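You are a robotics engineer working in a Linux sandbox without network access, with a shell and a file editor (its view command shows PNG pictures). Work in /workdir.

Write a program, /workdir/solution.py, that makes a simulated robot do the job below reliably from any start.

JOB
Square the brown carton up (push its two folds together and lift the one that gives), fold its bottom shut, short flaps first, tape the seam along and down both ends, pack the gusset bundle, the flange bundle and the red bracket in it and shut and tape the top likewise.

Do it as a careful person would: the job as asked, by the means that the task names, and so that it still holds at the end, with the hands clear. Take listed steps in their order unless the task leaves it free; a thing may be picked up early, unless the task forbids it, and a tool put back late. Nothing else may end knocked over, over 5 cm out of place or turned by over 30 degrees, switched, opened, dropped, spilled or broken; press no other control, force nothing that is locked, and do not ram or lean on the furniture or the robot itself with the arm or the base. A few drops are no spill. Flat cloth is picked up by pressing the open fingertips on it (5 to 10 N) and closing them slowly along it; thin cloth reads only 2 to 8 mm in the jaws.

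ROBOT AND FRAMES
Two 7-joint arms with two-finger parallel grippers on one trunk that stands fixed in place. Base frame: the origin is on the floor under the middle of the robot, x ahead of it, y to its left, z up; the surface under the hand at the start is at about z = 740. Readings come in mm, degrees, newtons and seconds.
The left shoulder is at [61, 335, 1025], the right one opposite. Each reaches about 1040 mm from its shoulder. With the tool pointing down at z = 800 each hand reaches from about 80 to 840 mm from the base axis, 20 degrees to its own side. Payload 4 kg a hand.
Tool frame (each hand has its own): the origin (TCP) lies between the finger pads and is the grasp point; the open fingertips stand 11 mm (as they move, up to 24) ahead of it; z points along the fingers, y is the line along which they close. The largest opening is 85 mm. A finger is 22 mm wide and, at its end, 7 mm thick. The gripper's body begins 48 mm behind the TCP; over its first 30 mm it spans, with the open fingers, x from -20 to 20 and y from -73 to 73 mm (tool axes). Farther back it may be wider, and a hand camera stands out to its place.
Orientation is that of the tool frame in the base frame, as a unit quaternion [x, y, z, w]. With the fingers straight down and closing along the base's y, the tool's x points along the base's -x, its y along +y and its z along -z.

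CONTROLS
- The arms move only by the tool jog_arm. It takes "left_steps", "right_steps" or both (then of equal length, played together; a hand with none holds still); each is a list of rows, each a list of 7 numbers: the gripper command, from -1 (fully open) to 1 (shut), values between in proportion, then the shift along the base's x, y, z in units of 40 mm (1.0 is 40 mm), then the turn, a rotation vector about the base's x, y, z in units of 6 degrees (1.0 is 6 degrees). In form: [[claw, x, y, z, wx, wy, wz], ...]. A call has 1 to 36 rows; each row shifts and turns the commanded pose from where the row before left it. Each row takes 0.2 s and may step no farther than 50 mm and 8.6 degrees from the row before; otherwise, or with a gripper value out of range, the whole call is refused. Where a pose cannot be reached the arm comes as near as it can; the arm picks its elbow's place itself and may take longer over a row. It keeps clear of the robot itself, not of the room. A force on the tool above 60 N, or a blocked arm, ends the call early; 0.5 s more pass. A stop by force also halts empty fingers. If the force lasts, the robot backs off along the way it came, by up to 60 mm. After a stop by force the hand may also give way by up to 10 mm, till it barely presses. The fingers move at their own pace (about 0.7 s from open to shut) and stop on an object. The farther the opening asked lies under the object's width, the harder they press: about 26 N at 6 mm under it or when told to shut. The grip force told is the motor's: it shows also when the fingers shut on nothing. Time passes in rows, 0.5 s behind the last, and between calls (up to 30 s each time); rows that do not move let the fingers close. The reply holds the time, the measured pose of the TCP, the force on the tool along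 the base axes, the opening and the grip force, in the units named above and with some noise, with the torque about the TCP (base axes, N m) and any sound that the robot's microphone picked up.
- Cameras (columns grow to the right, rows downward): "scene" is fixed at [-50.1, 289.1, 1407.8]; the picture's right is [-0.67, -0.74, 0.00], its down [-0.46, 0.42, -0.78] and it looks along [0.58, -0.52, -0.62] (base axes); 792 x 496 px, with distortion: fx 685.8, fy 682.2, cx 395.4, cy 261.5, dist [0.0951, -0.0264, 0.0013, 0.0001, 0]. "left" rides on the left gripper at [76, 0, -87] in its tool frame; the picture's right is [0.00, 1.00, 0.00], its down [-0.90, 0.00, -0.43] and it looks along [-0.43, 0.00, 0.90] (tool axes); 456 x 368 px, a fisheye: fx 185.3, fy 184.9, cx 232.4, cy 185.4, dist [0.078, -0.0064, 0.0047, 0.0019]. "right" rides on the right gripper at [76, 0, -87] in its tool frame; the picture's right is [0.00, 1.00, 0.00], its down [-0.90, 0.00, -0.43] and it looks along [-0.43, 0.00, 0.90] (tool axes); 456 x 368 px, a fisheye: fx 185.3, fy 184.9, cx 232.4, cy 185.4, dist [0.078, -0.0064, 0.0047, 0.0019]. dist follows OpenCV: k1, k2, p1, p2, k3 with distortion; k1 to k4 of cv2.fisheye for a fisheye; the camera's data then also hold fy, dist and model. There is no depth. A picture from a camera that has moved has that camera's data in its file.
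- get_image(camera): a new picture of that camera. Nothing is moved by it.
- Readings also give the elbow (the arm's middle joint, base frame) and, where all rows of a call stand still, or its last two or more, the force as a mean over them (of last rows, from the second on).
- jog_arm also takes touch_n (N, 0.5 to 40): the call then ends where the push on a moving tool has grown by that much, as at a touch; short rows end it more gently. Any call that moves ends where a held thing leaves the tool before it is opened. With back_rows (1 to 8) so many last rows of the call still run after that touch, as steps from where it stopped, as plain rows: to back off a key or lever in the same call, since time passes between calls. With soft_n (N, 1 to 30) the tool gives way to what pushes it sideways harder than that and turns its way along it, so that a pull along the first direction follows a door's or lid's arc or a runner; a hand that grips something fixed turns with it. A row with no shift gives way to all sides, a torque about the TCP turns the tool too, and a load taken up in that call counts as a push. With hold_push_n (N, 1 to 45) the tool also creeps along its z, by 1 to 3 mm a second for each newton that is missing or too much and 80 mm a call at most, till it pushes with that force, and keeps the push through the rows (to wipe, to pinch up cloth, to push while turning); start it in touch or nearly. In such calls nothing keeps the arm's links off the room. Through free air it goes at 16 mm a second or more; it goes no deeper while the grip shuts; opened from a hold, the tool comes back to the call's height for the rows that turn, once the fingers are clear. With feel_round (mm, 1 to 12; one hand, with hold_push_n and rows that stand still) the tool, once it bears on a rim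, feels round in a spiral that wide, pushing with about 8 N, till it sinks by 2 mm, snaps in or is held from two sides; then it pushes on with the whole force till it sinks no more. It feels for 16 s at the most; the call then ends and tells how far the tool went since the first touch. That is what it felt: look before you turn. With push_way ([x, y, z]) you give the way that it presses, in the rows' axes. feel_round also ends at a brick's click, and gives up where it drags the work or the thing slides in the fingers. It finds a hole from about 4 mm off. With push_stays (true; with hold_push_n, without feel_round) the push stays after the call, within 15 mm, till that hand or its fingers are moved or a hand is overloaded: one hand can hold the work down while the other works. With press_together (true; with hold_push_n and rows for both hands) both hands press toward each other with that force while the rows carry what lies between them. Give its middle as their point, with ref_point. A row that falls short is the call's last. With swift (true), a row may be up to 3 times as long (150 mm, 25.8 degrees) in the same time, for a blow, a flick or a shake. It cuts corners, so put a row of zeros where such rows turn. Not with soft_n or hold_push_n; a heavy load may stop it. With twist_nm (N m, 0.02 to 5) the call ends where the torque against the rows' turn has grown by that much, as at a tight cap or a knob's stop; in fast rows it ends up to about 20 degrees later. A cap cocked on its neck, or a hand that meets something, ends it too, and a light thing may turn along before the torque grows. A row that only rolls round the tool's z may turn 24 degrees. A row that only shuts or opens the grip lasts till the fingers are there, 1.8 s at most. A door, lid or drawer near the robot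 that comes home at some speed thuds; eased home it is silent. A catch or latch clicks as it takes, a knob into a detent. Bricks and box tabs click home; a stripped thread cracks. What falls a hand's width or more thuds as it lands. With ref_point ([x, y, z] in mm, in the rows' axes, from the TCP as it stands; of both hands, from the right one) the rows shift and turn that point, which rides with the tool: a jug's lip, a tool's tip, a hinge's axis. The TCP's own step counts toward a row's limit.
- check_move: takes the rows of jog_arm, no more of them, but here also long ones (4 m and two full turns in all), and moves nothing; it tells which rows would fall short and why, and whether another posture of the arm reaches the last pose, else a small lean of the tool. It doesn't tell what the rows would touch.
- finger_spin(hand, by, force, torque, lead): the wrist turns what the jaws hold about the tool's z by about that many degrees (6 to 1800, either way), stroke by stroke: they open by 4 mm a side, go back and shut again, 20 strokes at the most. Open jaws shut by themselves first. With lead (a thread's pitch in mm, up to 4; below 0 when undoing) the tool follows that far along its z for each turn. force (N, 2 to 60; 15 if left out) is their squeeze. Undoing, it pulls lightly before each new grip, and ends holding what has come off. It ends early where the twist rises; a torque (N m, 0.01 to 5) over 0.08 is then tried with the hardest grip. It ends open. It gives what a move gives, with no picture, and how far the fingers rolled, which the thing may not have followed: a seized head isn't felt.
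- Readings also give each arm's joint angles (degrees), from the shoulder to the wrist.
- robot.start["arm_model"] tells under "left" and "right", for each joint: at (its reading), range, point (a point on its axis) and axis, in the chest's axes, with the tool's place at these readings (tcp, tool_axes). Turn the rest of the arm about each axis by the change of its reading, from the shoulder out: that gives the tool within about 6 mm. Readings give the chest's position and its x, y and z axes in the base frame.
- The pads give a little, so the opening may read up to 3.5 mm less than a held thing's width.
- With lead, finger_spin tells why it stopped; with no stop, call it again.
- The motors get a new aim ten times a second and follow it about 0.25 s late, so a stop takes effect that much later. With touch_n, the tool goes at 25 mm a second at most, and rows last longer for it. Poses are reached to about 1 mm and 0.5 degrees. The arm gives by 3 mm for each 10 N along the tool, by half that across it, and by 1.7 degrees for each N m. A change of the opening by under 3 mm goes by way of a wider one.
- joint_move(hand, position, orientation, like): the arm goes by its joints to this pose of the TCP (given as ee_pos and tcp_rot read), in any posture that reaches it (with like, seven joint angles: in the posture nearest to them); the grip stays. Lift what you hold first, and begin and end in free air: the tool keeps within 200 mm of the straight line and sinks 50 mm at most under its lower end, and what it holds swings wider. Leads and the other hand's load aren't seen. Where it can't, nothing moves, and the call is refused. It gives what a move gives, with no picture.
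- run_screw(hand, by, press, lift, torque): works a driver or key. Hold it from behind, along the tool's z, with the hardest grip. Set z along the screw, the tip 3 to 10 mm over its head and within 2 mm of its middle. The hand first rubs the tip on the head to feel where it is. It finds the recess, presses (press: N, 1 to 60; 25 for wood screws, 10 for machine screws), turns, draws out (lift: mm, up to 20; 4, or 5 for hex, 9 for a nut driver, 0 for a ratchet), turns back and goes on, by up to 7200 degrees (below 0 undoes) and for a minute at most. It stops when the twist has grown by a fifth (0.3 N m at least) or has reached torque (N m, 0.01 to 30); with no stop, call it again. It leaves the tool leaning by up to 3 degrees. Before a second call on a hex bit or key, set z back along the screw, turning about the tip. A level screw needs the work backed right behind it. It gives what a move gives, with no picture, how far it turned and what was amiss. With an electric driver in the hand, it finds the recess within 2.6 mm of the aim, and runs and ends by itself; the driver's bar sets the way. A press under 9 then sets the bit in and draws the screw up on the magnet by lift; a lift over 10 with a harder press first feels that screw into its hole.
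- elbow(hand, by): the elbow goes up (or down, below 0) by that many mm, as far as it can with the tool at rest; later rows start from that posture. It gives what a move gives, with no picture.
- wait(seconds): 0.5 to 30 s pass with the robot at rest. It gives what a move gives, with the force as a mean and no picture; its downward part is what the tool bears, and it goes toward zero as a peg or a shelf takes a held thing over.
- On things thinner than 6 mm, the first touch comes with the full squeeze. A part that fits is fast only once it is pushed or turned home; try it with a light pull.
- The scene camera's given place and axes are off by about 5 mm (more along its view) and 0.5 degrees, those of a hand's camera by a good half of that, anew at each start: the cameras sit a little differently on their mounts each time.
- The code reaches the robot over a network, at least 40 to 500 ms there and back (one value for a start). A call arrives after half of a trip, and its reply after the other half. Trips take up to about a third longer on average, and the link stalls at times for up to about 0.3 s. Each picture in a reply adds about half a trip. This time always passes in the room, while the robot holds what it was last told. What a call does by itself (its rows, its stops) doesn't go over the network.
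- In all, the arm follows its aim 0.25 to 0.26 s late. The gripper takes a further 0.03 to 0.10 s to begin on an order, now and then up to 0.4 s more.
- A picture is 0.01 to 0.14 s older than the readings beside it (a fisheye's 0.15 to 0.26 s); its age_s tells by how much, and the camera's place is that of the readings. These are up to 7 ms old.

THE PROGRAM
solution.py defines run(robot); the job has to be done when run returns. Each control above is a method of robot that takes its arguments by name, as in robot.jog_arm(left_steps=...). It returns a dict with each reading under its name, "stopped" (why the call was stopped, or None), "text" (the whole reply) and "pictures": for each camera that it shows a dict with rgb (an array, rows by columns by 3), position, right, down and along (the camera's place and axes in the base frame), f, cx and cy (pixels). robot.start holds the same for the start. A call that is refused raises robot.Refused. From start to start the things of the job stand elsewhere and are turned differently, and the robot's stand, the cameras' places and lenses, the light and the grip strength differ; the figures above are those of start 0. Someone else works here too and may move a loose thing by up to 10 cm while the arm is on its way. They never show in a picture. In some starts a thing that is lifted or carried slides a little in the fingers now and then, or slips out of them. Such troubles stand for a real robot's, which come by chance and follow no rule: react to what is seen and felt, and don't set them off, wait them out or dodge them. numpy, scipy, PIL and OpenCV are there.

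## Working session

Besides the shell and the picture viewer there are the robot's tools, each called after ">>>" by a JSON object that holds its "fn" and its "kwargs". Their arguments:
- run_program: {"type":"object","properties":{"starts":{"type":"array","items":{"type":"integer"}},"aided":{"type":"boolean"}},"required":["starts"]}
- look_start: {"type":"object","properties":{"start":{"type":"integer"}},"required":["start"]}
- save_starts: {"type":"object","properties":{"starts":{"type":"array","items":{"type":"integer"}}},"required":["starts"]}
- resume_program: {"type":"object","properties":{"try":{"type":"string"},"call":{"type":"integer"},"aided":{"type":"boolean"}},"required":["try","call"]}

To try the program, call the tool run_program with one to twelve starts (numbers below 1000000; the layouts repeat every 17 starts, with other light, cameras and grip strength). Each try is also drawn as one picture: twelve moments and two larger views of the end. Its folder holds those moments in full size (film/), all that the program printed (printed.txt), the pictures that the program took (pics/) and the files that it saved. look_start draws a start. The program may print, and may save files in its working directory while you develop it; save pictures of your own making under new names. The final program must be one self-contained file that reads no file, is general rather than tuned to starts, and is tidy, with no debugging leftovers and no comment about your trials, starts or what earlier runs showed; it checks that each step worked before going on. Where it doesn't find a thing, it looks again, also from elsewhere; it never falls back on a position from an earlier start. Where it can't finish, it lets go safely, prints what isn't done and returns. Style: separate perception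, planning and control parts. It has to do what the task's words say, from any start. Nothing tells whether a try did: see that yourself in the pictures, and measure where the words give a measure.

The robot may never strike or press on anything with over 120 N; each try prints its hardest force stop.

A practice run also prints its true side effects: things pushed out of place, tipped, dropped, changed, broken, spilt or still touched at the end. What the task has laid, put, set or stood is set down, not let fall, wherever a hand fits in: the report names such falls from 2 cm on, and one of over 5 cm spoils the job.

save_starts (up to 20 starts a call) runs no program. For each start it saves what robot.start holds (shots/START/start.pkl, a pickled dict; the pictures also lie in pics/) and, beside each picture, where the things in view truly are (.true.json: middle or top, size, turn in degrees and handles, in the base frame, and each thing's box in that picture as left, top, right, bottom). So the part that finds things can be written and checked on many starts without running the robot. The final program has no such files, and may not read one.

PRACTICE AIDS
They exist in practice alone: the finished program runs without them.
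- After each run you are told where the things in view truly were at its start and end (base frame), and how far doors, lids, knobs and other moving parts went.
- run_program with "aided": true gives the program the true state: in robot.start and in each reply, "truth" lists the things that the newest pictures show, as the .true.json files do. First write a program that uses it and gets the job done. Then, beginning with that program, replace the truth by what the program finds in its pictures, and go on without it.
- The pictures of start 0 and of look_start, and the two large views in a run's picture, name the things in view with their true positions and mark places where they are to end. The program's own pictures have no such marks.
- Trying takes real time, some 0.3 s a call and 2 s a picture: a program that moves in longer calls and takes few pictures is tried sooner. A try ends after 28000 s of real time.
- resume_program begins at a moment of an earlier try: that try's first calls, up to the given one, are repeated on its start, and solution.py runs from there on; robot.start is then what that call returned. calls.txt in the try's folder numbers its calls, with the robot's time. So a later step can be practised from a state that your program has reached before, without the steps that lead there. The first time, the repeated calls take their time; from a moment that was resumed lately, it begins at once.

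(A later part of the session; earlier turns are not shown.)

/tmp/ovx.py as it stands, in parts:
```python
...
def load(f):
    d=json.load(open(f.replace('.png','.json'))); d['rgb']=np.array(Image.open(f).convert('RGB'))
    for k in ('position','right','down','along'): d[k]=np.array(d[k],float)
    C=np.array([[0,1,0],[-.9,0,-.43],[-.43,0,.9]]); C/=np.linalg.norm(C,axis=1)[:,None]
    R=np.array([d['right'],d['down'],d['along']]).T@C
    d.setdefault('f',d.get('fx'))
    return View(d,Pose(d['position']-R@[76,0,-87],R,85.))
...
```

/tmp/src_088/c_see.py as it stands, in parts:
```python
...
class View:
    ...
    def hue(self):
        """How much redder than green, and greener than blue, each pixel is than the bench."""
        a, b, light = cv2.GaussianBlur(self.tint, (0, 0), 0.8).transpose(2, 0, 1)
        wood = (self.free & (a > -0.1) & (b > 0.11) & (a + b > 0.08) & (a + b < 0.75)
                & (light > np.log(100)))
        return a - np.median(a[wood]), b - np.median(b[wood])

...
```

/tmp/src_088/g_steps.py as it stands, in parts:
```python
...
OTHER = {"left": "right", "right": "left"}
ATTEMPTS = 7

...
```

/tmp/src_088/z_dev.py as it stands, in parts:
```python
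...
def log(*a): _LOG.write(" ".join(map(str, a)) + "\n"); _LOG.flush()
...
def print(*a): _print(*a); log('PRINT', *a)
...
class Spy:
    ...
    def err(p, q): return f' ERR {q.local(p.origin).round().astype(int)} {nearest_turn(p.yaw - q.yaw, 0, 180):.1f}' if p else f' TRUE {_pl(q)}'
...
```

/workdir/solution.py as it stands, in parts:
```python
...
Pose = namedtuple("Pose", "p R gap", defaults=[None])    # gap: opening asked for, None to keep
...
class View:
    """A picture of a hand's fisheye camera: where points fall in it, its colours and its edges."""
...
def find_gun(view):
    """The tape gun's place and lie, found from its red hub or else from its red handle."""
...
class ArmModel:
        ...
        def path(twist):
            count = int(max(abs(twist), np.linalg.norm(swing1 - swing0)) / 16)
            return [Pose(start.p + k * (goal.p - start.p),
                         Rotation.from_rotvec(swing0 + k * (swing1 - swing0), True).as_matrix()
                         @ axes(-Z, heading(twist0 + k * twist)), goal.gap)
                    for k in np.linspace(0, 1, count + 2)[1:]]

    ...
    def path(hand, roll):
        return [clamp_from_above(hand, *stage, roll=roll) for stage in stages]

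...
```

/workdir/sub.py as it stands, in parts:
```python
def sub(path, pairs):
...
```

```bash
cd /workdir && python3 - <<'E'
from sub import sub
sub('src/c_see.py',[("""        wood = (self.free & (a > -0.1) & (b > 0.11) & (a + b > 0.08) & (a + b < 0.75)
                & (light > np.log(100)))
""","""        wood = self.free & (a > -0.1) & (b > 0.1) & (a + b < 0.75) & (light > np.log(100))
        if not wood.any():
            wood = self.free
        wood = wood & (b > np.percentile(b[wood], 80) - 0.14)   # not the floor in a yellow light
""")])
sub('src/g_steps.py',[("ATTEMPTS = 7","ATTEMPTS = 10")])
E
./build.sh && md5sum solution.py && awk 'length>100' solution.py | wc -l && diff <(cat runs/088_start220/solution.py) solution.py
cat > /tmp/cast4.py <<'E'
import sys; sys.path.insert(0,'/tmp')
from ovx import *
import glob,os
def old(a,b,l):
    w=(a > -0.1) & (b > 0.11) & (a+b>0.08)& (a + b < 0.75) & (l > np.log(100)); return np.median(a[w]),np.median(b[w])
for d in sorted(glob.glob('/workdir/runs/088_start*'))+['/workdir/runs/079_start205']:
    for cam in ('left','right'):
        fs=sorted(glob.glob(d+f'/pics/*_{cam}.png'))[:45]; R=[]
        for f in fs:
            v=load(f); t=cv2.GaussianBlur(v.tint,(0,0),0.8)
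            R.append([old(*t[v.free].T),(t[200,200,0]-v.hue[0][200,200],t[200,200,1]-v.hue[1][200,200])])
        R=np.array(R); dd=np.abs(R[:,0]-R[:,1]).max(1); err=np.abs(R-np.median(R[:,1],0)).max(2)
        print(os.path.basename(d),cam,'change',dd.max().round(3),os.path.basename(fs[dd.argmax()])[:3],'err old/new',err.max(0).round(2),flush=True)
E
(python3 /tmp/cast4.py > /tmp/s1.txt & (python3 /tmp/stress.py 227; python3 /tmp/stress.py 220) > /tmp/s2.txt; wait); cat /tmp/s1.txt /tmp/s2.txt
```

```text
30d5748a3f6e749f310eaec8a22ddca8  solution.py
0
265,266c265,268
<         wood = (self.free & (a > -0.1) & (b > 0.11) & (a + b > 0.08) & (a + b < 0.75)
<                 & (light > np.log(100)))
---
>         wood = self.free & (a > -0.1) & (b > 0.1) & (a + b < 0.75) & (light > np.log(100))
>         if not wood.any():
>             wood = self.free
>         wood = wood & (b > np.percentile(b[wood], 80) - 0.14)   # not the floor in a yellow light
1375c1377
< ATTEMPTS = 7
---
> ATTEMPTS = 10
088_start220 left change 0.001 233 err old/new [0.03 0.02]
088_start220 right change 0.006 071 err old/new [0.04 0.05]
088_start224 left change 0.013 071 err old/new [0.03 0.03]
088_start224 right change 0.026 072 err old/new [0.05 0.05]
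088_start225 left change 0.005 070 err old/new [0.02 0.02]
088_start225 right change 0.002 314 err old/new [0.03 0.03]
088_start226 left change 0.002 089 err old/new [0.03 0.03]
088_start226 right change 0.005 106 err old/new [0.02 0.01]
088_start227 left change 0.009 308 err old/new [0.03 0.03]
088_start227 right change 0.007 054 err old/new [0.02 0.01]
088_start228 left change 0.002 310 err old/new [0.04 0.04]
088_start228 right change 0.006 034 err old/new [0.01 0.01]
088_start229 left change 0.007 566 err old/new [0.02 0.02]
088_start229 right change 0.006 037 err old/new [0.02 0.01]
088_start230 left change 0.003 133 err old/new [0.02 0.02]
088_start230 right change 0.013 141 err old/new [0.04 0.05]
088_start231 left change 0.016 207 err old/new [0.02 0.02]
088_start231 right change 0.029 356 err old/new [0.04 0.04]
088_start232 left change 0.01 326 err old/new [0.02 0.03]
088_start232 right change 0.009 048 err old/new [0.02 0.02]
088_start233 left change 0.006 070 err old/new [0.03 0.03]
088_start233 right change 0.006 071 err old/new [0.02 0.02]
088_start234 left change 0.014 210 err old/new [0.03 0.02]
088_start234 right change 0.025 073 err old/new [0.04 0.05]
079_start205 left change 0.079 719 err old/new [0.08 0.03]
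079_start205 right change 0.081 076 err old/new [0.09 0.13]
227 same ['yy', 2896, 'yy', 5910, 'yy', 3212] [True] 183
227 dark.75 ['yy', 2892, 'yy', 5884, 'yy', 3162] [True] 137
227 dark.62 ['yy', 2880, 'yy', 5852, 'yy', 3136] [True] 113
227 bright1.4 ['yy', 2826, 'yy', 5832, 'yy', 3644] [True] 255
227 green ['yy', 2914, 'yy', 5938, 'yy', 3264] [True] 183
227 magenta ['yy', 2878, 'yy', 5852, 'yy', 3174] [True] 183
227 blue ['yy', 2874, 'yy', 5856, 'yy', 3148] [True] 183
227 yellow ['yy', 2920, 'yy', 5930, 'yy', 3264] [True] 183
220 same ['yy', 2938, 'yy', 5886, 'yy', 3188] [False] 155
220 dark.75 ['yy', 2908, 'yy', 5790, 'yy', 3136] [False] 116
220 dark.62 ['yy', 2776, 'yy', 5604, 'yy', 3102] [False] 96
220 bright1.4 ['yy', 2962, 'yy', 5920, 'yy', 3224] [False] 217
220 green ['y-', 3790, 'y-', 8448, 'y-', 2878] [False] 155
220 magenta ['yy', 2938, 'yy', 5898, 'yy', 3108] [False] 155
220 blue ['yy', 3168, 'yy', 6340, 'yy', 3106] [False] 155
220 yellow ['yy', 2938, 'yy', 5906, 'yy', 3188] [False] 155
```

```bash
cd /workdir && cp runs/088_start220/solution.py /tmp/sol088.py && cat > /tmp/gunreg.py <<'E'
import sys; sys.path.insert(0,'/tmp'); sys.path.insert(0,'/workdir')
import json,glob,os,numpy as np, solution as N, sol088 as O
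from PIL import Image
def load(M,f):
    d=json.load(open(f.replace('.png','.json'))); d['rgb']=np.array(Image.open(f).convert('RGB'))
    for k in ('position','right','down','along'): d[k]=np.array(d[k],float)
    C=np.array([[0,1,0],[-.9,0,-.43],[-.43,0,.9]]); C/=np.linalg.norm(C,axis=1)[:,None]
    R=np.array([d['right'],d['down'],d['along']]).T@C
    d.setdefault('f',d.get('fx'))
    return M.View(d,M.Pose(d['position']-R@[76,0,-87],R,85.))
for d in sys.argv[1:]:
    out=[]
    for f in sorted(glob.glob(f'runs/{d}/pics/*_right.png')):
        j=json.load(open(f.replace('.png','.json')))
        if j['position'][2]>1150 and j['along'][2]<-0.99 and j['position'][1]<-380 and len(out)<7:
            r=[M.find_gun(load(M,f)) for M in (O,N)]
            out.append((os.path.basename(f)[:3],[x and x[0].origin[:2].round().astype(int).tolist() for x in r]))
    print(d,out,flush=True)
E
(python3 /tmp/gunreg.py 079_start205 088_start220 088_start224 > /tmp/s1.txt & python3 /tmp/gunreg.py 088_start232 088_start229 088_start231 > /tmp/s2.txt; wait); cat /tmp/s1.txt /tmp/s2.txt; rm -rf /tmp/src_089; cp -r src /tmp/src_089
```

```text
079_start205 []
088_start220 []
088_start224 []
088_start232 []
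088_start229 []
088_start231 []
```

```bash
cd /workdir && sed -i "s/j\['along'\]\[2\]<-0.99/j['along'][2]<-0.85/" /tmp/gunreg.py && (python3 /tmp/gunreg.py 079_start205 088_start220 088_start224 > /tmp/s1.txt & python3 /tmp/gunreg.py 088_start232 088_start229 088_start231 > /tmp/s2.txt; wait); cat /tmp/s1.txt /tmp/s2.txt
```

```text
079_start205 [('000', [[454, -545], [454, -545]]), ('049', [None, None]), ('101', [[480, -566], [480, -566]]), ('101', [None, None]), ('101', [None, None]), ('102', [[479, -567], [479, -567]]), ('102', [[482, -565], [482, -565]])]
088_start220 [('100', [[481, -548], [481, -548]]), ('340', [[479, -545], [479, -545]])]
088_start224 [('100', [[469, -517], [469, -517]]), ('338', [[464, -520], [464, -520]])]
088_start232 [('113', [[471, -627], [471, -627]]), ('351', [[468, -627], [468, -627]])]
088_start229 [('029', [[498, -614], [498, -614]]), ('105', [[499, -614], [499, -614]]), ('134', [None, None]), ('139', [None, None]), ('142', [None, None]), ('146', [None, None]), ('148', [[524, -454], [524, -454]])]
088_start231 [('100', [[451, -486], [451, -486]]), ('334', [[443, -486], [443, -486]])]
```

>>> {"fn": "run_program", "kwargs": {"starts": [235,236,237,238,239,240,241,242,243,244,245,246]}}

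```text
start 235: the program ran to its end; ended at 1044 s after 381 calls; force stops 0; side effects: none; picture: runs/089_start235/film.png
truly, at the start (base frame, mm): brown carton middle [488.0, -124.0, 742.0], turned -75.0 degrees; gusset bundle middle [370.0, 203.0, 754.0], turned -87.0 degrees; brown carton inside top [448.0, -134.0, 818.0], turned -75.0 degrees; flange bundle middle [465.0, 207.0, 757.0], turned -87.0 degrees; red bracket middle [560.0, 212.0, 763.0], turned -87.0 degrees; brown carton back wall middle [527.0, -268.0, 751.0], turned to 178.0 degrees (shut 90.0, open 0.0); brown carton back bottom flap middle [444.0, -291.0, 751.0], turned to 0.0 degrees (shut 90.0, open 0.0); brown carton right wall middle [536.0, -302.0, 744.0], turned to 2.0 degrees (shut 90.0, open 0.0); brown carton right bottom flap middle [457.0, -324.0, 744.0], turned to -0.0 degrees (shut 90.0, open 0.0); brown carton back top flap middle [611.0, -246.0, 751.0], turned to 0.0 degrees (shut 90.0, open 0.0); green goods tray middle [465.0, 207.0, 745.0], turned -87.0 degrees; brown carton front bottom flap middle [405.0, -146.0, 742.0], turned to 0.0 degrees (shut 90.0, open 0.0); brown carton right top flap middle [616.0, -281.0, 744.0], turned to -0.0 degrees (shut 90.0, open 0.0); brown carton left wall middle [479.0, -90.0, 748.0], turned to 2.0 degrees (shut 90.0, open 0.0); brown carton left bottom flap middle [400.0, -111.0, 748.0], turned to 0.0 degrees (shut 90.0, open 0.0); brown carton front top flap middle [572.0, -101.0, 742.0], turned to 0.0 degrees (shut 90.0, open 0.0)
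truly, at the end (base frame, mm): brown carton middle [476.0, -279.0, 790.0], turned -141.0 degrees; brown carton right top flap middle [370.0, -265.0, 834.0], turned to 90.0 degrees (shut 90.0, open 0.0); brown carton left top flap middle [485.0, -173.0, 834.0], turned to 90.0 degrees (shut 90.0, open 0.0); brown carton back top flap middle [403.0, -189.0, 838.0], turned to 90.3 degrees (shut 90.0, open 0.0); brown carton front top flap middle [452.0, -249.0, 838.0], turned to 90.3 degrees (shut 90.0, open 0.0); brown carton right wall middle [340.0, -289.0, 790.0], turned to 89.9 degrees (shut 90.0, open 0.0); brown carton left wall middle [515.0, -149.0, 790.0], turned to 89.9 degrees (shut 90.0, open 0.0); brown carton back wall middle [380.0, -159.0, 790.0], turned to 90.1 degrees (shut 90.0, open 0.0); red tape gun middle [480.0, -466.0, 769.0], turned -7.0 degrees; carton leaflet middle [836.0, -70.0, 873.0], turned -83.0 degrees
truly, parts that move: brown carton back wall turns from 90 (shut) to 0 (open) degrees: 178 at the start, 45 to 178 on the way, 90.1 at the end; brown carton back bottom flap turns from 90 (shut) to 0 (open) degrees: 0 at the start, 0 to 90.7 on the way, 90 at the end; brown carton right wall turns from 90 (shut) to 0 (open) degrees: 2 at the start, 2 to 135 on the way, 89.9 at the end; brown carton right bottom flap turns from 90 (shut) to 0 (open) degrees: -0 at the start, -0 to 156.7 on the way, 89.7 at the end; brown carton back top flap turns from 90 (shut) to 0 (open) degrees: 0 at the start, -0.2 to 90.3 on the way, 90.3 at the end; brown carton front bottom flap turns from 90 (shut) to 0 (open) degrees: 0 at the start, 0 to 90.7 on the way, 90 at the end; brown carton right top flap turns from 90 (shut) to 0 (open) degrees: -0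 at the start, -0 to 140.6 on the way, 90 at the end; brown carton left wall turns from 90 (shut) to 0 (open) degrees: 2 at the start, 2 to 135 on the way, 89.9 at the end
The carton is packed, shut and taped.

start 236: the program ran to its end; ended at 1013 s after 373 calls; force stops 0; side effects: none; picture: runs/089_start236/film.png
truly, at the start (base frame, mm): brown carton middle [441.0, -180.0, 742.0], turned -90.0 degrees; gusset bundle middle [406.0, 61.0, 754.0], turned -56.0 degrees; brown carton inside top [398.0, -180.0, 818.0], turned -90.0 degrees; flange bundle middle [485.0, 114.0, 757.0], turned -56.0 degrees; red bracket middle [564.0, 168.0, 763.0], turned -56.0 degrees; green goods tray middle [485.0, 114.0, 745.0], turned -56.0 degrees; brown carton back wall middle [441.0, -330.0, 751.0], turned to 178.0 degrees (shut 90.0, open 0.0); brown carton back top flap middle [527.0, -330.0, 751.0], turned to 0.0 degrees (shut 90.0, open 0.0); brown carton front top flap middle [527.0, -180.0, 742.0], turned to 0.0 degrees (shut 90.0, open 0.0); brown carton left wall middle [441.0, -145.0, 748.0], turned to 2.0 degrees (shut 90.0, open 0.0); brown carton left top flap middle [523.0, -145.0, 748.0], turned to 0.0 degrees (shut 90.0, open 0.0); brown carton right wall middle [441.0, -365.0, 744.0], turned to 2.0 degrees (shut 90.0, open 0.0); brown carton right top flap middle [523.0, -365.0, 744.0], turned to -0.0 degrees (shut 90.0, open 0.0); brown carton back bottom flap middle [354.0, -330.0, 751.0], turned to 0.0 degrees (shut 90.0, open 0.0); brown carton front bottom flap middle [354.0, -180.0, 742.0], turned to 0.0 degrees (shut 90.0, open 0.0); brown carton left bottom flap middle [358.0, -145.0, 748.0], turned to 0.0 degrees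 (shut 90.0, open 0.0)
truly, at the end (base frame, mm): brown carton middle [476.0, -280.0, 790.0], turned -141.0 degrees; brown carton right top flap middle [371.0, -267.0, 834.0], turned to 90.0 degrees (shut 90.0, open 0.0); brown carton left top flap middle [485.0, -173.0, 834.0], turned to 90.0 degrees (shut 90.0, open 0.0); brown carton back top flap middle [403.0, -190.0, 838.0], turned to 90.3 degrees (shut 90.0, open 0.0); brown carton front top flap middle [452.0, -250.0, 838.0], turned to 90.3 degrees (shut 90.0, open 0.0); brown carton right wall middle [341.0, -291.0, 790.0], turned to 90.2 degrees (shut 90.0, open 0.0); brown carton left wall middle [514.0, -149.0, 790.0], turned to 90.2 degrees (shut 90.0, open 0.0); brown carton back wall middle [379.0, -160.0, 790.0], turned to 89.8 degrees (shut 90.0, open 0.0); green goods tray middle [485.0, 114.0, 745.0], turned -56.0 degrees; carton leaflet middle [810.0, -255.0, 873.0], turned -90.0 degrees; red tape gun middle [470.0, -593.0, 769.0], turned -1.0 degrees
truly, parts that move: brown carton back wall turns from 90 (shut) to 0 (open) degrees: 178 at the start, 45 to 178 on the way, 89.8 at the end; brown carton back top flap turns from 90 (shut) to 0 (open) degrees: 0 at the start, -1.4 to 90.3 on the way, 90.3 at the end; brown carton front top flap turns from 90 (shut) to 0 (open) degrees: 0 at the start, -1.5 to 90.3 on the way, 90.3 at the end; brown carton left wall turns from 90 (shut) to 0 (open) degrees: 2 at the start, 2 to 135 on the way, 90.2 at the end; brown carton left top flap turns from 90 (shut) to 0 (open) degrees: 0 at the start, 0 to 144.4 on the way, 90 at the end; brown carton right wall turns from 90 (shut) to 0 (open) degrees: 2 at the start, 2 to 135 on the way, 90.2 at the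 end; brown carton right top flap turns from 90 (shut) to 0 (open) degrees: -0 at the start, -0 to 141.3 on the way, 90 at the end; brown carton back bottom flap turns from 90 (shut) to 0 (open) degrees: 0 at the start, 0 to 90.6 on the way, 90 at the end
The carton is packed, shut and taped.

start 237: the program ran to its end; ended at 1055 s after 377 calls; force stops 0; side effects: none; picture: runs/089_start237/film.png
truly, at the start (base frame, mm): brown carton middle [396.0, -166.0, 742.0], turned -109.0 degrees; gusset bundle middle [680.0, 191.0, 754.0], turned 90.0 degrees; brown carton inside top [356.0, -152.0, 818.0], turned -109.0 degrees; flange bundle middle [585.0, 191.0, 757.0], turned 90.0 degrees; red bracket middle [490.0, 191.0, 763.0], turned 90.0 degrees; brown carton left top flap middle [485.0, -160.0, 748.0], turned to 0.0 degrees (shut 90.0, open 0.0); brown carton front top flap middle [477.0, -194.0, 742.0], turned to 0.0 degrees (shut 90.0, open 0.0); carton leaflet middle [732.0, -152.0, 873.0], turned -95.0 degrees; brown carton left wall middle [407.0, -133.0, 748.0], turned to 2.0 degrees (shut 90.0, open 0.0); brown carton back top flap middle [427.0, -336.0, 751.0], turned to 0.0 degrees (shut 90.0, open 0.0); brown carton back wall middle [346.0, -307.0, 751.0], turned to 178.0 degrees (shut 90.0, open 0.0); green goods tray middle [585.0, 191.0, 745.0], turned 90.0 degrees; brown carton left bottom flap middle [329.0, -105.0, 748.0], turned to 0.0 degrees (shut 90.0, open 0.0); brown carton front bottom flap middle [314.0, -137.0, 742.0], turned to 0.0 degrees (shut 90.0, open 0.0); brown carton back bottom flap middle [265.0, -279.0, 751.0], turned to 0.0 degrees (shut 90.0, open 0.0); red tape gun middle [482.0, -548.0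, 769.0], turned -14.0 degrees
truly, at the end (base frame, mm): brown carton middle [475.0, -281.0, 790.0], turned -141.0 degrees; brown carton right top flap middle [369.0, -269.0, 834.0], turned to 90.0 degrees (shut 90.0, open 0.0); brown carton left top flap middle [483.0, -175.0, 834.0], turned to 90.0 degrees (shut 90.0, open 0.0); brown carton back top flap middle [401.0, -192.0, 838.0], turned to 90.3 degrees (shut 90.0, open 0.0); brown carton front top flap middle [451.0, -252.0, 838.0], turned to 90.3 degrees (shut 90.0, open 0.0); brown carton right wall middle [339.0, -293.0, 790.0], turned to 89.6 degrees (shut 90.0, open 0.0); brown carton left wall middle [512.0, -151.0, 790.0], turned to 89.6 degrees (shut 90.0, open 0.0); brown carton back wall middle [377.0, -163.0, 790.0], turned to 90.4 degrees (shut 90.0, open 0.0); carton leaflet middle [732.0, -152.0, 873.0], turned -95.0 degrees; red tape gun middle [465.0, -546.0, 769.0], turned -14.0 degrees
truly, parts that move: brown carton left top flap turns from 90 (shut) to 0 (open) degrees: 0 at the start, 0 to 144.8 on the way, 90 at the end; brown carton front top flap turns from 90 (shut) to 0 (open) degrees: 0 at the start, -2.2 to 90.3 on the way, 90.3 at the end; brown carton left wall turns from 90 (shut) to 0 (open) degrees: 2 at the start, 2 to 135 on the way, 89.6 at the end; brown carton back top flap turns from 90 (shut) to 0 (open) degrees: 0 at the start, 0 to 90.3 on the way, 90.3 at the end; brown carton back wall turns from 90 (shut) to 0 (open) degrees: 178 at the start, 45 to 178 on the way, 90.4 at the end; brown carton left bottom flap turns from 90 (shut) to 0 (open) degrees: 0 at the start, 0 to 160 on the way, 89.7 at the end; brown carton front bottom flap turns from 90 (shut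) to 0 (open) degrees: 0 at the start, 0 to 90.8 on the way, 90 at the end; brown carton back bottom flap turns from 90 (shut) to 0 (open) degrees: 0 at the start, 0 to 90.7 on the way, 90 at the end
The carton is packed, shut and taped.

start 238: the program ran to its end; ended at 1073 s after 405 calls; force stops 0; side effects: none; picture: runs/089_start238/film.png
truly, at the start (base frame, mm): brown carton middle [462.0, -197.0, 742.0], turned -69.0 degrees; gusset bundle middle [494.0, 88.0, 754.0], turned -97.0 degrees; brown carton inside top [423.0, -212.0, 818.0], turned -69.0 degrees; flange bundle middle [588.0, 76.0, 757.0], turned -97.0 degrees; red bracket middle [682.0, 63.0, 763.0], turned -97.0 degrees; green goods tray middle [588.0, 76.0, 745.0], turned -97.0 degrees; brown carton back wall middle [516.0, -337.0, 751.0], turned to 178.0 degrees (shut 90.0, open 0.0); brown carton back bottom flap middle [436.0, -368.0, 751.0], turned to 0.0 degrees (shut 90.0, open 0.0); brown carton front bottom flap middle [382.0, -228.0, 742.0], turned to 0.0 degrees (shut 90.0, open 0.0); brown carton left wall middle [449.0, -164.0, 748.0], turned to 2.0 degrees (shut 90.0, open 0.0); brown carton left bottom flap middle [372.0, -194.0, 748.0], turned to 0.0 degrees (shut 90.0, open 0.0); brown carton back top flap middle [597.0, -306.0, 751.0], turned to 0.0 degrees (shut 90.0, open 0.0); brown carton front top flap middle [542.0, -166.0, 742.0], turned to 0.0 degrees (shut 90.0, open 0.0); brown carton left top flap middle [526.0, -135.0, 748.0], turned to 0.0 degrees (shut 90.0, open 0.0); carton leaflet middle [795.0, -274.0, 873.0], turned -86.0 degrees
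truly, at the end (base frame, mm): brown carton middle [475.0, -280.0, 790.0], turned -141.0 degrees; brown carton left top flap middle [483.0, -174.0, 834.0], turned to 90.0 degrees (shut 90.0, open 0.0); brown carton right top flap middle [369.0, -268.0, 834.0], turned to 90.0 degrees (shut 90.0, open 0.0); brown carton back top flap middle [401.0, -191.0, 838.0], turned to 90.3 degrees (shut 90.0, open 0.0); brown carton front top flap middle [451.0, -251.0, 838.0], turned to 90.3 degrees (shut 90.0, open 0.0); brown carton right wall middle [340.0, -292.0, 790.0], turned to 89.7 degrees (shut 90.0, open 0.0); brown carton left wall middle [512.0, -150.0, 790.0], turned to 89.7 degrees (shut 90.0, open 0.0); brown carton back wall middle [377.0, -162.0, 790.0], turned to 90.3 degrees (shut 90.0, open 0.0); green goods tray middle [588.0, 76.0, 745.0], turned -97.0 degrees; carton leaflet middle [795.0, -274.0, 873.0], turned -86.0 degrees
truly, parts that move: brown carton back wall turns from 90 (shut) to 0 (open) degrees: 178 at the start, 45 to 178 on the way, 90.3 at the end; brown carton back bottom flap turns from 90 (shut) to 0 (open) degrees: 0 at the start, 0 to 90.7 on the way, 90 at the end; brown carton front bottom flap turns from 90 (shut) to 0 (open) degrees: 0 at the start, 0 to 90.7 on the way, 90 at the end; brown carton left wall turns from 90 (shut) to 0 (open) degrees: 2 at the start, 2 to 135 on the way, 89.7 at the end; brown carton left bottom flap turns from 90 (shut) to 0 (open) degrees: 0 at the start, 0 to 157.6 on the way, 89.7 at the end; brown carton back top flap turns from 90 (shut) to 0 (open) degrees: 0 at the start, -0.6 to 90.3 on the way, 90.3 at the end; brown carton front top flap turns from 90 (shut) to 0 (open) degrees: 0 at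 the start, -2.9 to 90.3 on the way, 90.3 at the end; brown carton left top flap turns from 90 (shut) to 0 (open) degrees: 0 at the start, 0 to 142.3 on the way, 90 at the end
The flange bundle has slipped out of the hand.
Trying to pack the flange bundle: the left hand cannot get to where it is needed.
Not yet done: pack the flange bundle.
The carton is packed, shut and taped.

start 239: the program ran to its end; ended at 1211 s after 472 calls; force stops 0; side effects: none; picture: runs/089_start239/film.png
truly, at the start (base frame, mm): brown carton middle [365.0, -205.0, 742.0], turned -97.0 degrees; gusset bundle middle [311.0, 7.0, 754.0], turned -89.0 degrees; brown carton inside top [324.0, -200.0, 818.0], turned -97.0 degrees; flange bundle middle [406.0, 8.0, 757.0], turned -89.0 degrees; red bracket middle [501.0, 9.0, 763.0], turned -89.0 degrees; red tape gun middle [452.0, -542.0, 769.0], turned -12.0 degrees; brown carton back top flap middle [434.0, -363.0, 751.0], turned to 0.0 degrees (shut 90.0, open 0.0); green goods tray middle [406.0, 8.0, 745.0], turned -89.0 degrees; brown carton back wall middle [348.0, -354.0, 751.0], turned to 178.0 degrees (shut 90.0, open 0.0); brown carton back bottom flap middle [263.0, -344.0, 751.0], turned to 0.0 degrees (shut 90.0, open 0.0); brown carton left top flap middle [451.0, -179.0, 748.0], turned to 0.0 degrees (shut 90.0, open 0.0); carton leaflet middle [718.0, -213.0, 873.0], turned -89.0 degrees; brown carton front top flap middle [451.0, -214.0, 742.0], turned to 0.0 degrees (shut 90.0, open 0.0); brown carton left wall middle [369.0, -170.0, 748.0], turned to 2.0 degrees (shut 90.0, open 0.0); brown carton front bottom flap middle [280.0, -195.0, 742.0], turned to 0.0 degrees (shut 90.0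, open 0.0); brown carton left bottom flap middle [288.0, -160.0, 748.0], turned to 0.0 degrees (shut 90.0, open 0.0)
truly, at the end (base frame, mm): brown carton middle [477.0, -279.0, 790.0], turned -142.0 degrees; brown carton right top flap middle [370.0, -264.0, 834.0], turned to 90.0 degrees (shut 90.0, open 0.0); brown carton left top flap middle [487.0, -175.0, 834.0], turned to 90.0 degrees (shut 90.0, open 0.0); brown carton back top flap middle [403.0, -190.0, 838.0], turned to 90.3 degrees (shut 90.0, open 0.0); brown carton front top flap middle [454.0, -249.0, 838.0], turned to 90.3 degrees (shut 90.0, open 0.0); brown carton right wall middle [340.0, -288.0, 790.0], turned to 88.4 degrees (shut 90.0, open 0.0); brown carton left wall middle [517.0, -151.0, 790.0], turned to 88.4 degrees (shut 90.0, open 0.0); brown carton back wall middle [380.0, -160.0, 790.0], turned to 91.6 degrees (shut 90.0, open 0.0); carton leaflet middle [718.0, -213.0, 873.0], turned -89.0 degrees; green goods tray middle [406.0, 8.0, 745.0], turned -89.0 degrees; red tape gun middle [438.0, -536.0, 769.0], turned -13.0 degrees
truly, parts that move: brown carton back top flap turns from 90 (shut) to 0 (open) degrees: 0 at the start, -0.2 to 90.3 on the way, 90.3 at the end; brown carton back wall turns from 90 (shut) to 0 (open) degrees: 178 at the start, 45 to 178 on the way, 91.6 at the end; brown carton back bottom flap turns from 90 (shut) to 0 (open) degrees: 0 at the start, -1.5 to 90.6 on the way, 90 at the end; brown carton left top flap turns from 90 (shut) to 0 (open) degrees: 0 at the start, 0 to 143.4 on the way, 90 at the end; brown carton front top flap turns from 90 (shut) to 0 (open) degrees: 0 at the start, -2.2 to 90.3 on the way, 90.3 at the end; brown carton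 left wall turns from 90 (shut) to 0 (open) degrees: 2 at the start, 2 to 135 on the way, 88.4 at the end; brown carton front bottom flap turns from 90 (shut) to 0 (open) degrees: 0 at the start, -1.5 to 90.6 on the way, 90 at the end; brown carton left bottom flap turns from 90 (shut) to 0 (open) degrees: 0 at the start, 0 to 154.5 on the way, 89.7 at the end
The gusset bundle has slipped out of the hand.
Not yet done: pack the gusset bundle.
Trying to tape the top: the tape gun has slipped out of the hand.
Not yet done: tape the top.
The carton is packed, shut and taped.

start 240: the program ran to its end; ended at 1236 s after 453 calls; force stops 0; side effects: none; picture: runs/089_start240/film.png
truly, at the start (base frame, mm): brown carton middle [410.0, -141.0, 742.0], turned -89.0 degrees; gusset bundle middle [633.0, 238.0, 754.0], turned 133.0 degrees; brown carton inside top [368.0, -142.0, 818.0], turned -89.0 degrees; flange bundle middle [563.0, 174.0, 757.0], turned 133.0 degrees; red bracket middle [493.0, 109.0, 763.0], turned 133.0 degrees; brown carton back top flap middle [500.0, -289.0, 751.0], turned to 0.0 degrees (shut 90.0, open 0.0); brown carton back wall middle [414.0, -291.0, 751.0], turned to 178.0 degrees (shut 90.0, open 0.0); green goods tray middle [563.0, 174.0, 745.0], turned 133.0 degrees; brown carton right top flap middle [497.0, -324.0, 744.0], turned to -0.0 degrees (shut 90.0, open 0.0); brown carton right wall middle [415.0, -326.0, 744.0], turned to 2.0 degrees (shut 90.0, open 0.0); brown carton front top flap middle [497.0, -139.0, 742.0], turned to 0.0 degrees (shut 90.0, open 0.0); brown carton left top flap middle [492.0, -104.0, 748.0], turned to 0.0 degrees (shut 90.0, open 0.0); brown carton back bottom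 flap middle [327.0, -293.0, 751.0], turned to 0.0 degrees (shut 90.0, open 0.0); brown carton left wall middle [410.0, -106.0, 748.0], turned to 2.0 degrees (shut 90.0, open 0.0); brown carton right bottom flap middle [332.0, -328.0, 744.0], turned to -0.0 degrees (shut 90.0, open 0.0); brown carton front bottom flap middle [324.0, -143.0, 742.0], turned to 0.0 degrees (shut 90.0, open 0.0)
truly, at the end (base frame, mm): brown carton middle [418.0, -392.0, 790.0], turned 169.0 degrees; gusset bundle middle [373.0, -308.0, 756.0], turned -102.0 degrees; flange bundle middle [495.0, -305.0, 759.0], turned 79.0 degrees; red bracket middle [434.0, -295.0, 761.0], turned 80.0 degrees; brown carton back top flap middle [440.0, -271.0, 861.0], turned to 53.0 degrees (shut 90.0, open 0.0); brown carton right top flap middle [359.0, -303.0, 836.0], turned to 87.4 degrees (shut 90.0, open 0.0); brown carton front top flap middle [422.0, -370.0, 869.0], turned to 36.5 degrees (shut 90.0, open 0.0); brown carton back wall middle [446.0, -241.0, 790.0], turned to 90.3 degrees (shut 90.0, open 0.0); brown carton right wall middle [322.0, -296.0, 790.0], turned to 89.7 degrees (shut 90.0, open 0.0); brown carton left top flap middle [504.0, -331.0, 836.0], turned to 87.7 degrees (shut 90.0, open 0.0); brown carton right bottom flap middle [360.0, -303.0, 745.0], turned to 89.7 degrees (shut 90.0, open 0.0); brown carton back bottom flap middle [439.0, -279.0, 742.0], turned to 90.0 degrees (shut 90.0, open 0.0); green goods tray middle [563.0, 174.0, 745.0], turned 133.0 degrees; brown carton front bottom flap middle [425.0, -355.0, 742.0], turned to 90.0 degrees (shut 90.0, open 0.0); brown carton left bottom flap middle [504.0, -331.0, 745.0], turned to 89.7 degrees (shut 90.0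, open 0.0)
truly, parts that move: brown carton back top flap turns from 90 (shut) to 0 (open) degrees: 0 at the start, 0 to 90.3 on the way, 53 at the end; brown carton back wall turns from 90 (shut) to 0 (open) degrees: 178 at the start, 45 to 178 on the way, 90.3 at the end; brown carton right top flap turns from 90 (shut) to 0 (open) degrees: -0 at the start, -0 to 142.8 on the way, 87.4 at the end; brown carton right wall turns from 90 (shut) to 0 (open) degrees: 2 at the start, 2 to 135 on the way, 89.7 at the end; brown carton front top flap turns from 90 (shut) to 0 (open) degrees: 0 at the start, -1.6 to 90.3 on the way, 36.5 at the end; brown carton left top flap turns from 90 (shut) to 0 (open) degrees: 0 at the start, 0 to 144.7 on the way, 87.7 at the end; brown carton back bottom flap turns from 90 (shut) to 0 (open) degrees: 0 at the start, 0 to 90.8 on the way, 90 at the end; brown carton left wall turns from 90 (shut) to 0 (open) degrees: 2 at the start, 2 to 135 on the way, 89.7 at the end
Trying to tape the top: the tape gun does not sit in the fingers as it should.
Not yet done: tape the top.
Trying to tape the top: the left hand cannot get to where it is needed.
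Not yet done: tape the top.
Trying to tape the top: the left hand cannot get to where it is needed.
Not yet done: tape the top.
Trying to tape the top: the left hand cannot get to where it is needed.
Not yet done: tape the top.
Trying to tape the top: the left hand cannot get to where it is needed.
Not yet done: tape the top.
Trying to tape the top: the left hand cannot get to where it is needed.
Not yet done: tape the top.
Trying to tape the top: the left hand cannot get to where it is needed.
Not yet done: tape the top.
Trying to tape the top: the left hand cannot get to where it is needed.
Not yet done: tape the top.
Trying to tape the top: the left hand cannot get to where it is needed.
Not yet done: tape the top.
Trying to tape the top: the left hand cannot get to where it is needed.
Not yet done: tape the top.
Not done: tape the top, put the tape gun back after the top.

start 241: the program ran to its end; ended at 1024 s after 389 calls; force stops 0; side effects: none; picture: runs/089_start241/film.png
truly, at the start (base frame, mm): brown carton middle [408.0, -134.0, 742.0], turned -112.0 degrees; gusset bundle middle [585.0, 104.0, 754.0], turned 91.0 degrees; brown carton inside top [369.0, -118.0, 818.0], turned -112.0 degrees; flange bundle middle [490.0, 102.0, 757.0], turned 91.0 degrees; red bracket middle [395.0, 100.0, 763.0], turned 91.0 degrees; green goods tray middle [490.0, 102.0, 745.0], turned 91.0 degrees; brown carton back top flap middle [433.0, -305.0, 751.0], turned to 0.0 degrees (shut 90.0, open 0.0); carton leaflet middle [699.0, -201.0, 873.0], turned -88.0 degrees; brown carton front top flap middle [488.0, -166.0, 742.0], turned to 0.0 degrees (shut 90.0, open 0.0); brown carton left top flap middle [498.0, -132.0, 748.0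], turned to 0.0 degrees (shut 90.0, open 0.0); brown carton back wall middle [352.0, -273.0, 751.0], turned to 178.0 degrees (shut 90.0, open 0.0); brown carton left wall middle [421.0, -101.0, 748.0], turned to 2.0 degrees (shut 90.0, open 0.0); brown carton back bottom flap middle [272.0, -241.0, 751.0], turned to 0.0 degrees (shut 90.0, open 0.0); brown carton front bottom flap middle [328.0, -102.0, 742.0], turned to 0.0 degrees (shut 90.0, open 0.0); brown carton left bottom flap middle [344.0, -71.0, 748.0], turned to 0.0 degrees (shut 90.0, open 0.0); red tape gun middle [470.0, -516.0, 769.0], turned -5.0 degrees
truly, at the end (base frame, mm): brown carton middle [475.0, -280.0, 790.0], turned -141.0 degrees; brown carton left top flap middle [484.0, -174.0, 834.0], turned to 90.0 degrees (shut 90.0, open 0.0); brown carton right top flap middle [370.0, -267.0, 834.0], turned to 90.0 degrees (shut 90.0, open 0.0); brown carton back top flap middle [403.0, -191.0, 838.0], turned to 90.3 degrees (shut 90.0, open 0.0); brown carton front top flap middle [451.0, -251.0, 838.0], turned to 90.3 degrees (shut 90.0, open 0.0); brown carton right wall middle [340.0, -291.0, 790.0], turned to 89.9 degrees (shut 90.0, open 0.0); brown carton left wall middle [514.0, -150.0, 790.0], turned to 89.9 degrees (shut 90.0, open 0.0); brown carton back wall middle [379.0, -161.0, 790.0], turned to 90.1 degrees (shut 90.0, open 0.0); carton leaflet middle [699.0, -201.0, 873.0], turned -88.0 degrees; green goods tray middle [490.0, 102.0, 745.0], turned 91.0 degrees; red tape gun middle [450.0, -521.0, 769.0], turned -5.0 degrees
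truly, parts that move: brown carton back top flap turns from 90 (shut) to 0 (open) degrees: 0 at the start, -0.7 to 90.3 on the way, 90.3 at the end; brown carton front top flap turns from 90 (shut) to 0 (open) degrees: 0 at the start, -1.7 to 90.3 on the way, 90.3 at the end; brown carton left top flap turns from 90 (shut) to 0 (open) degrees: 0 at the start, 0 to 141.6 on the way, 90 at the end; brown carton back wall turns from 90 (shut) to 0 (open) degrees: 178 at the start, 45 to 178 on the way, 90.1 at the end; brown carton left wall turns from 90 (shut) to 0 (open) degrees: 2 at the start, 2 to 135 on the way, 89.9 at the end; brown carton back bottom flap turns from 90 (shut) to 0 (open) degrees: 0 at the start, 0 to 90.8 on the way, 90 at the end; brown carton front bottom flap turns from 90 (shut) to 0 (open) degrees: 0 at the start, 0 to 90.8 on the way, 90 at the end; brown carton left bottom flap turns from 90 (shut) to 0 (open) degrees: 0 at the start, 0 to 159.2 on the way, 89.7 at the end
The red bracket has slipped out of the hand.
Not yet done: pack the red bracket.
The carton is packed, shut and taped.

start 242: the program ran to its end; ended at 995 s after 375 calls; force stops 0; side effects: none; picture: runs/089_start242/film.png
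truly, at the start (base frame, mm): brown carton middle [424.0, -170.0, 742.0], turned -66.0 degrees; gusset bundle middle [382.0, 123.0, 754.0], turned -60.0 degrees; brown carton inside top [386.0, -187.0, 818.0], turned -66.0 degrees; flange bundle middle [464.0, 171.0, 757.0], turned -60.0 degrees; red bracket middle [547.0, 218.0, 763.0], turned -60.0 degrees; green goods tray middle [464.0, 171.0, 745.0], turned -60.0 degrees; brown carton back wall middle [485.0, -307.0, 751.0], turned to 178.0 degrees (shut 90.0, open 0.0); brown carton back top flap middle [564.0, -272.0, 751.0], turned to 0.0 degrees (shut 90.0, open 0.0); brown carton right wall middle [499.0, -339.0, 744.0], turned to 2.0 degrees (shut 90.0, open 0.0); brown carton back bottom flap middle [406.0, -342.0, 751.0], turned to 0.0 degrees (shut 90.0, open 0.0); brown carton right top flap middle [574.0, -306.0, 744.0], turned to -0.0 degrees (shut 90.0, open 0.0); brown carton front top flap middle [503.0, -135.0, 742.0], turned to 0.0 degrees (shut 90.0, open 0.0); brown carton left wall middle [410.0, -138.0, 748.0], turned to 2.0 degrees (shut 90.0, open 0.0); brown carton right bottom flap middle [423.0, -372.0, 744.0], turned to -0.0 degrees (shut 90.0, open 0.0); brown carton left top flap middle [486.0, -105.0, 748.0], turned to 0.0 degrees (shut 90.0, open 0.0); brown carton front bottom flap middle [345.0, -205.0, 742.0], turned to 0.0 degrees (shut 90.0, open 0.0)
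truly, at the end (base frame, mm): brown carton middle [476.0, -281.0, 790.0], turned -141.0 degrees; brown carton left top flap middle [484.0, -175.0, 834.0], turned to 90.0 degrees (shut 90.0, open 0.0); brown carton right top flap middle [370.0, -267.0, 834.0], turned to 90.0 degrees (shut 90.0, open 0.0); brown carton back top flap middle [402.0, -191.0, 838.0], turned to 90.3 degrees (shut 90.0, open 0.0); brown carton front top flap middle [452.0, -251.0, 838.0], turned to 90.3 degrees (shut 90.0, open 0.0); brown carton left wall middle [514.0, -151.0, 790.0], turned to 89.6 degrees (shut 90.0, open 0.0); brown carton right wall middle [340.0, -292.0, 790.0], turned to 89.6 degrees (shut 90.0, open 0.0); brown carton back wall middle [378.0, -162.0, 790.0], turned to 90.4 degrees (shut 90.0, open 0.0); carton leaflet middle [800.0, -234.0, 873.0], turned -96.0 degrees; red tape gun middle [464.0, -532.0, 769.0], turned -9.0 degrees; green goods tray middle [464.0, 171.0, 745.0], turned -60.0 degrees
truly, parts that move: brown carton back wall turns from 90 (shut) to 0 (open) degrees: 178 at the start, 45 to 178 on the way, 90.4 at the end; brown carton back top flap turns from 90 (shut) to 0 (open) degrees: 0 at the start, -0.2 to 90.3 on the way, 90.3 at the end; brown carton right wall turns from 90 (shut) to 0 (open) degrees: 2 at the start, 2 to 135 on the way, 89.6 at the end; brown carton back bottom flap turns from 90 (shut) to 0 (open) degrees: 0 at the start, 0 to 90.7 on the way, 90 at the end; brown carton right top flap turns from 90 (shut) to 0 (open) degrees: -0 at the start, -0 to 142.5 on the way, 90 at the end; brown carton front top flap turns from 90 (shut) to 0 (open) degrees: 0 at the start, -3 to 90.3 on the way, 90.3 at the end; brown carton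 left wall turns from 90 (shut) to 0 (open) degrees: 2 at the start, 2 to 135 on the way, 89.6 at the end; brown carton right bottom flap turns from 90 (shut) to 0 (open) degrees: -0 at the start, -0 to 158.5 on the way, 89.7 at the end
The carton is packed, shut and taped.

start 243: the program ran to its end; ended at 989 s after 372 calls; force stops 0; side effects: none; picture: runs/089_start243/film.png
truly, at the start (base frame, mm): brown carton middle [491.0, -170.0, 742.0], turned -108.0 degrees; gusset bundle middle [555.0, 228.0, 754.0], turned 137.0 degrees; brown carton inside top [451.0, -157.0, 818.0], turned -108.0 degrees; flange bundle middle [491.0, 158.0, 757.0], turned 137.0 degrees; red bracket middle [427.0, 88.0, 763.0], turned 137.0 degrees; green goods tray middle [491.0, 158.0, 745.0], turned 137.0 degrees; brown carton back wall middle [443.0, -312.0, 751.0], turned to 178.0 degrees (shut 90.0, open 0.0); brown carton back top flap middle [525.0, -339.0, 751.0], turned to 0.0 degrees (shut 90.0, open 0.0); brown carton back bottom flap middle [361.0, -285.0, 751.0], turned to 0.0 degrees (shut 90.0, open 0.0); brown carton left wall middle [502.0, -137.0, 748.0], turned to 2.0 degrees (shut 90.0, open 0.0); brown carton front top flap middle [573.0, -197.0, 742.0], turned to 0.0 degrees (shut 90.0, open 0.0); brown carton left top flap middle [580.0, -163.0, 748.0], turned to 0.0 degrees (shut 90.0, open 0.0); brown carton front bottom flap middle [409.0, -142.0, 742.0], turned to 0.0 degrees (shut 90.0, open 0.0); brown carton left bottom flap middle [424.0, -110.0, 748.0], turned to 0.0 degrees (shut 90.0, open 0.0); red tape gun middle [459.0, -501.0, 769.0], turned -12.0 degrees; carton leaflet middle [787.0, -269.0, 873.0], turned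 -82.0 degrees
truly, at the end (base frame, mm): brown carton middle [477.0, -281.0, 790.0], turned -141.0 degrees; brown carton right top flap middle [371.0, -267.0, 834.0], turned to 90.0 degrees (shut 90.0, open 0.0); brown carton left top flap middle [486.0, -175.0, 834.0], turned to 90.0 degrees (shut 90.0, open 0.0); brown carton back top flap middle [404.0, -191.0, 838.0], turned to 90.3 degrees (shut 90.0, open 0.0); brown carton front top flap middle [453.0, -251.0, 838.0], turned to 90.3 degrees (shut 90.0, open 0.0); brown carton right wall middle [342.0, -291.0, 790.0], turned to 89.9 degrees (shut 90.0, open 0.0); brown carton left wall middle [516.0, -151.0, 790.0], turned to 89.9 degrees (shut 90.0, open 0.0); brown carton back wall middle [380.0, -161.0, 790.0], turned to 90.1 degrees (shut 90.0, open 0.0); red tape gun middle [446.0, -503.0, 769.0], turned -15.0 degrees; carton leaflet middle [787.0, -269.0, 873.0], turned -82.0 degrees; green goods tray middle [491.0, 158.0, 745.0], turned 137.0 degrees
truly, parts that move: brown carton back wall turns from 90 (shut) to 0 (open) degrees: 178 at the start, 45 to 178 on the way, 90.1 at the end; brown carton back top flap turns from 90 (shut) to 0 (open) degrees: 0 at the start, -0.9 to 90.3 on the way, 90.3 at the end; brown carton back bottom flap turns from 90 (shut) to 0 (open) degrees: 0 at the start, 0 to 90.7 on the way, 90 at the end; brown carton left wall turns from 90 (shut) to 0 (open) degrees: 2 at the start, 2 to 135 on the way, 89.9 at the end; brown carton front top flap turns from 90 (shut) to 0 (open) degrees: 0 at the start, -0.7 to 90.3 on the way, 90.3 at the end; brown carton left top flap turns from 90 (shut) to 0 (open) degrees: 0 at the start, 0 to 143.6 on the way, 90 at the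 end; brown carton front bottom flap turns from 90 (shut) to 0 (open) degrees: 0 at the start, 0 to 90.7 on the way, 90 at the end; brown carton left bottom flap turns from 90 (shut) to 0 (open) degrees: 0 at the start, 0 to 157.1 on the way, 89.7 at the end
The carton is packed, shut and taped.

start 244: the program ran to its end; ended at 997 s after 380 calls; force stops 0; side effects: none; picture: runs/089_start244/film.png
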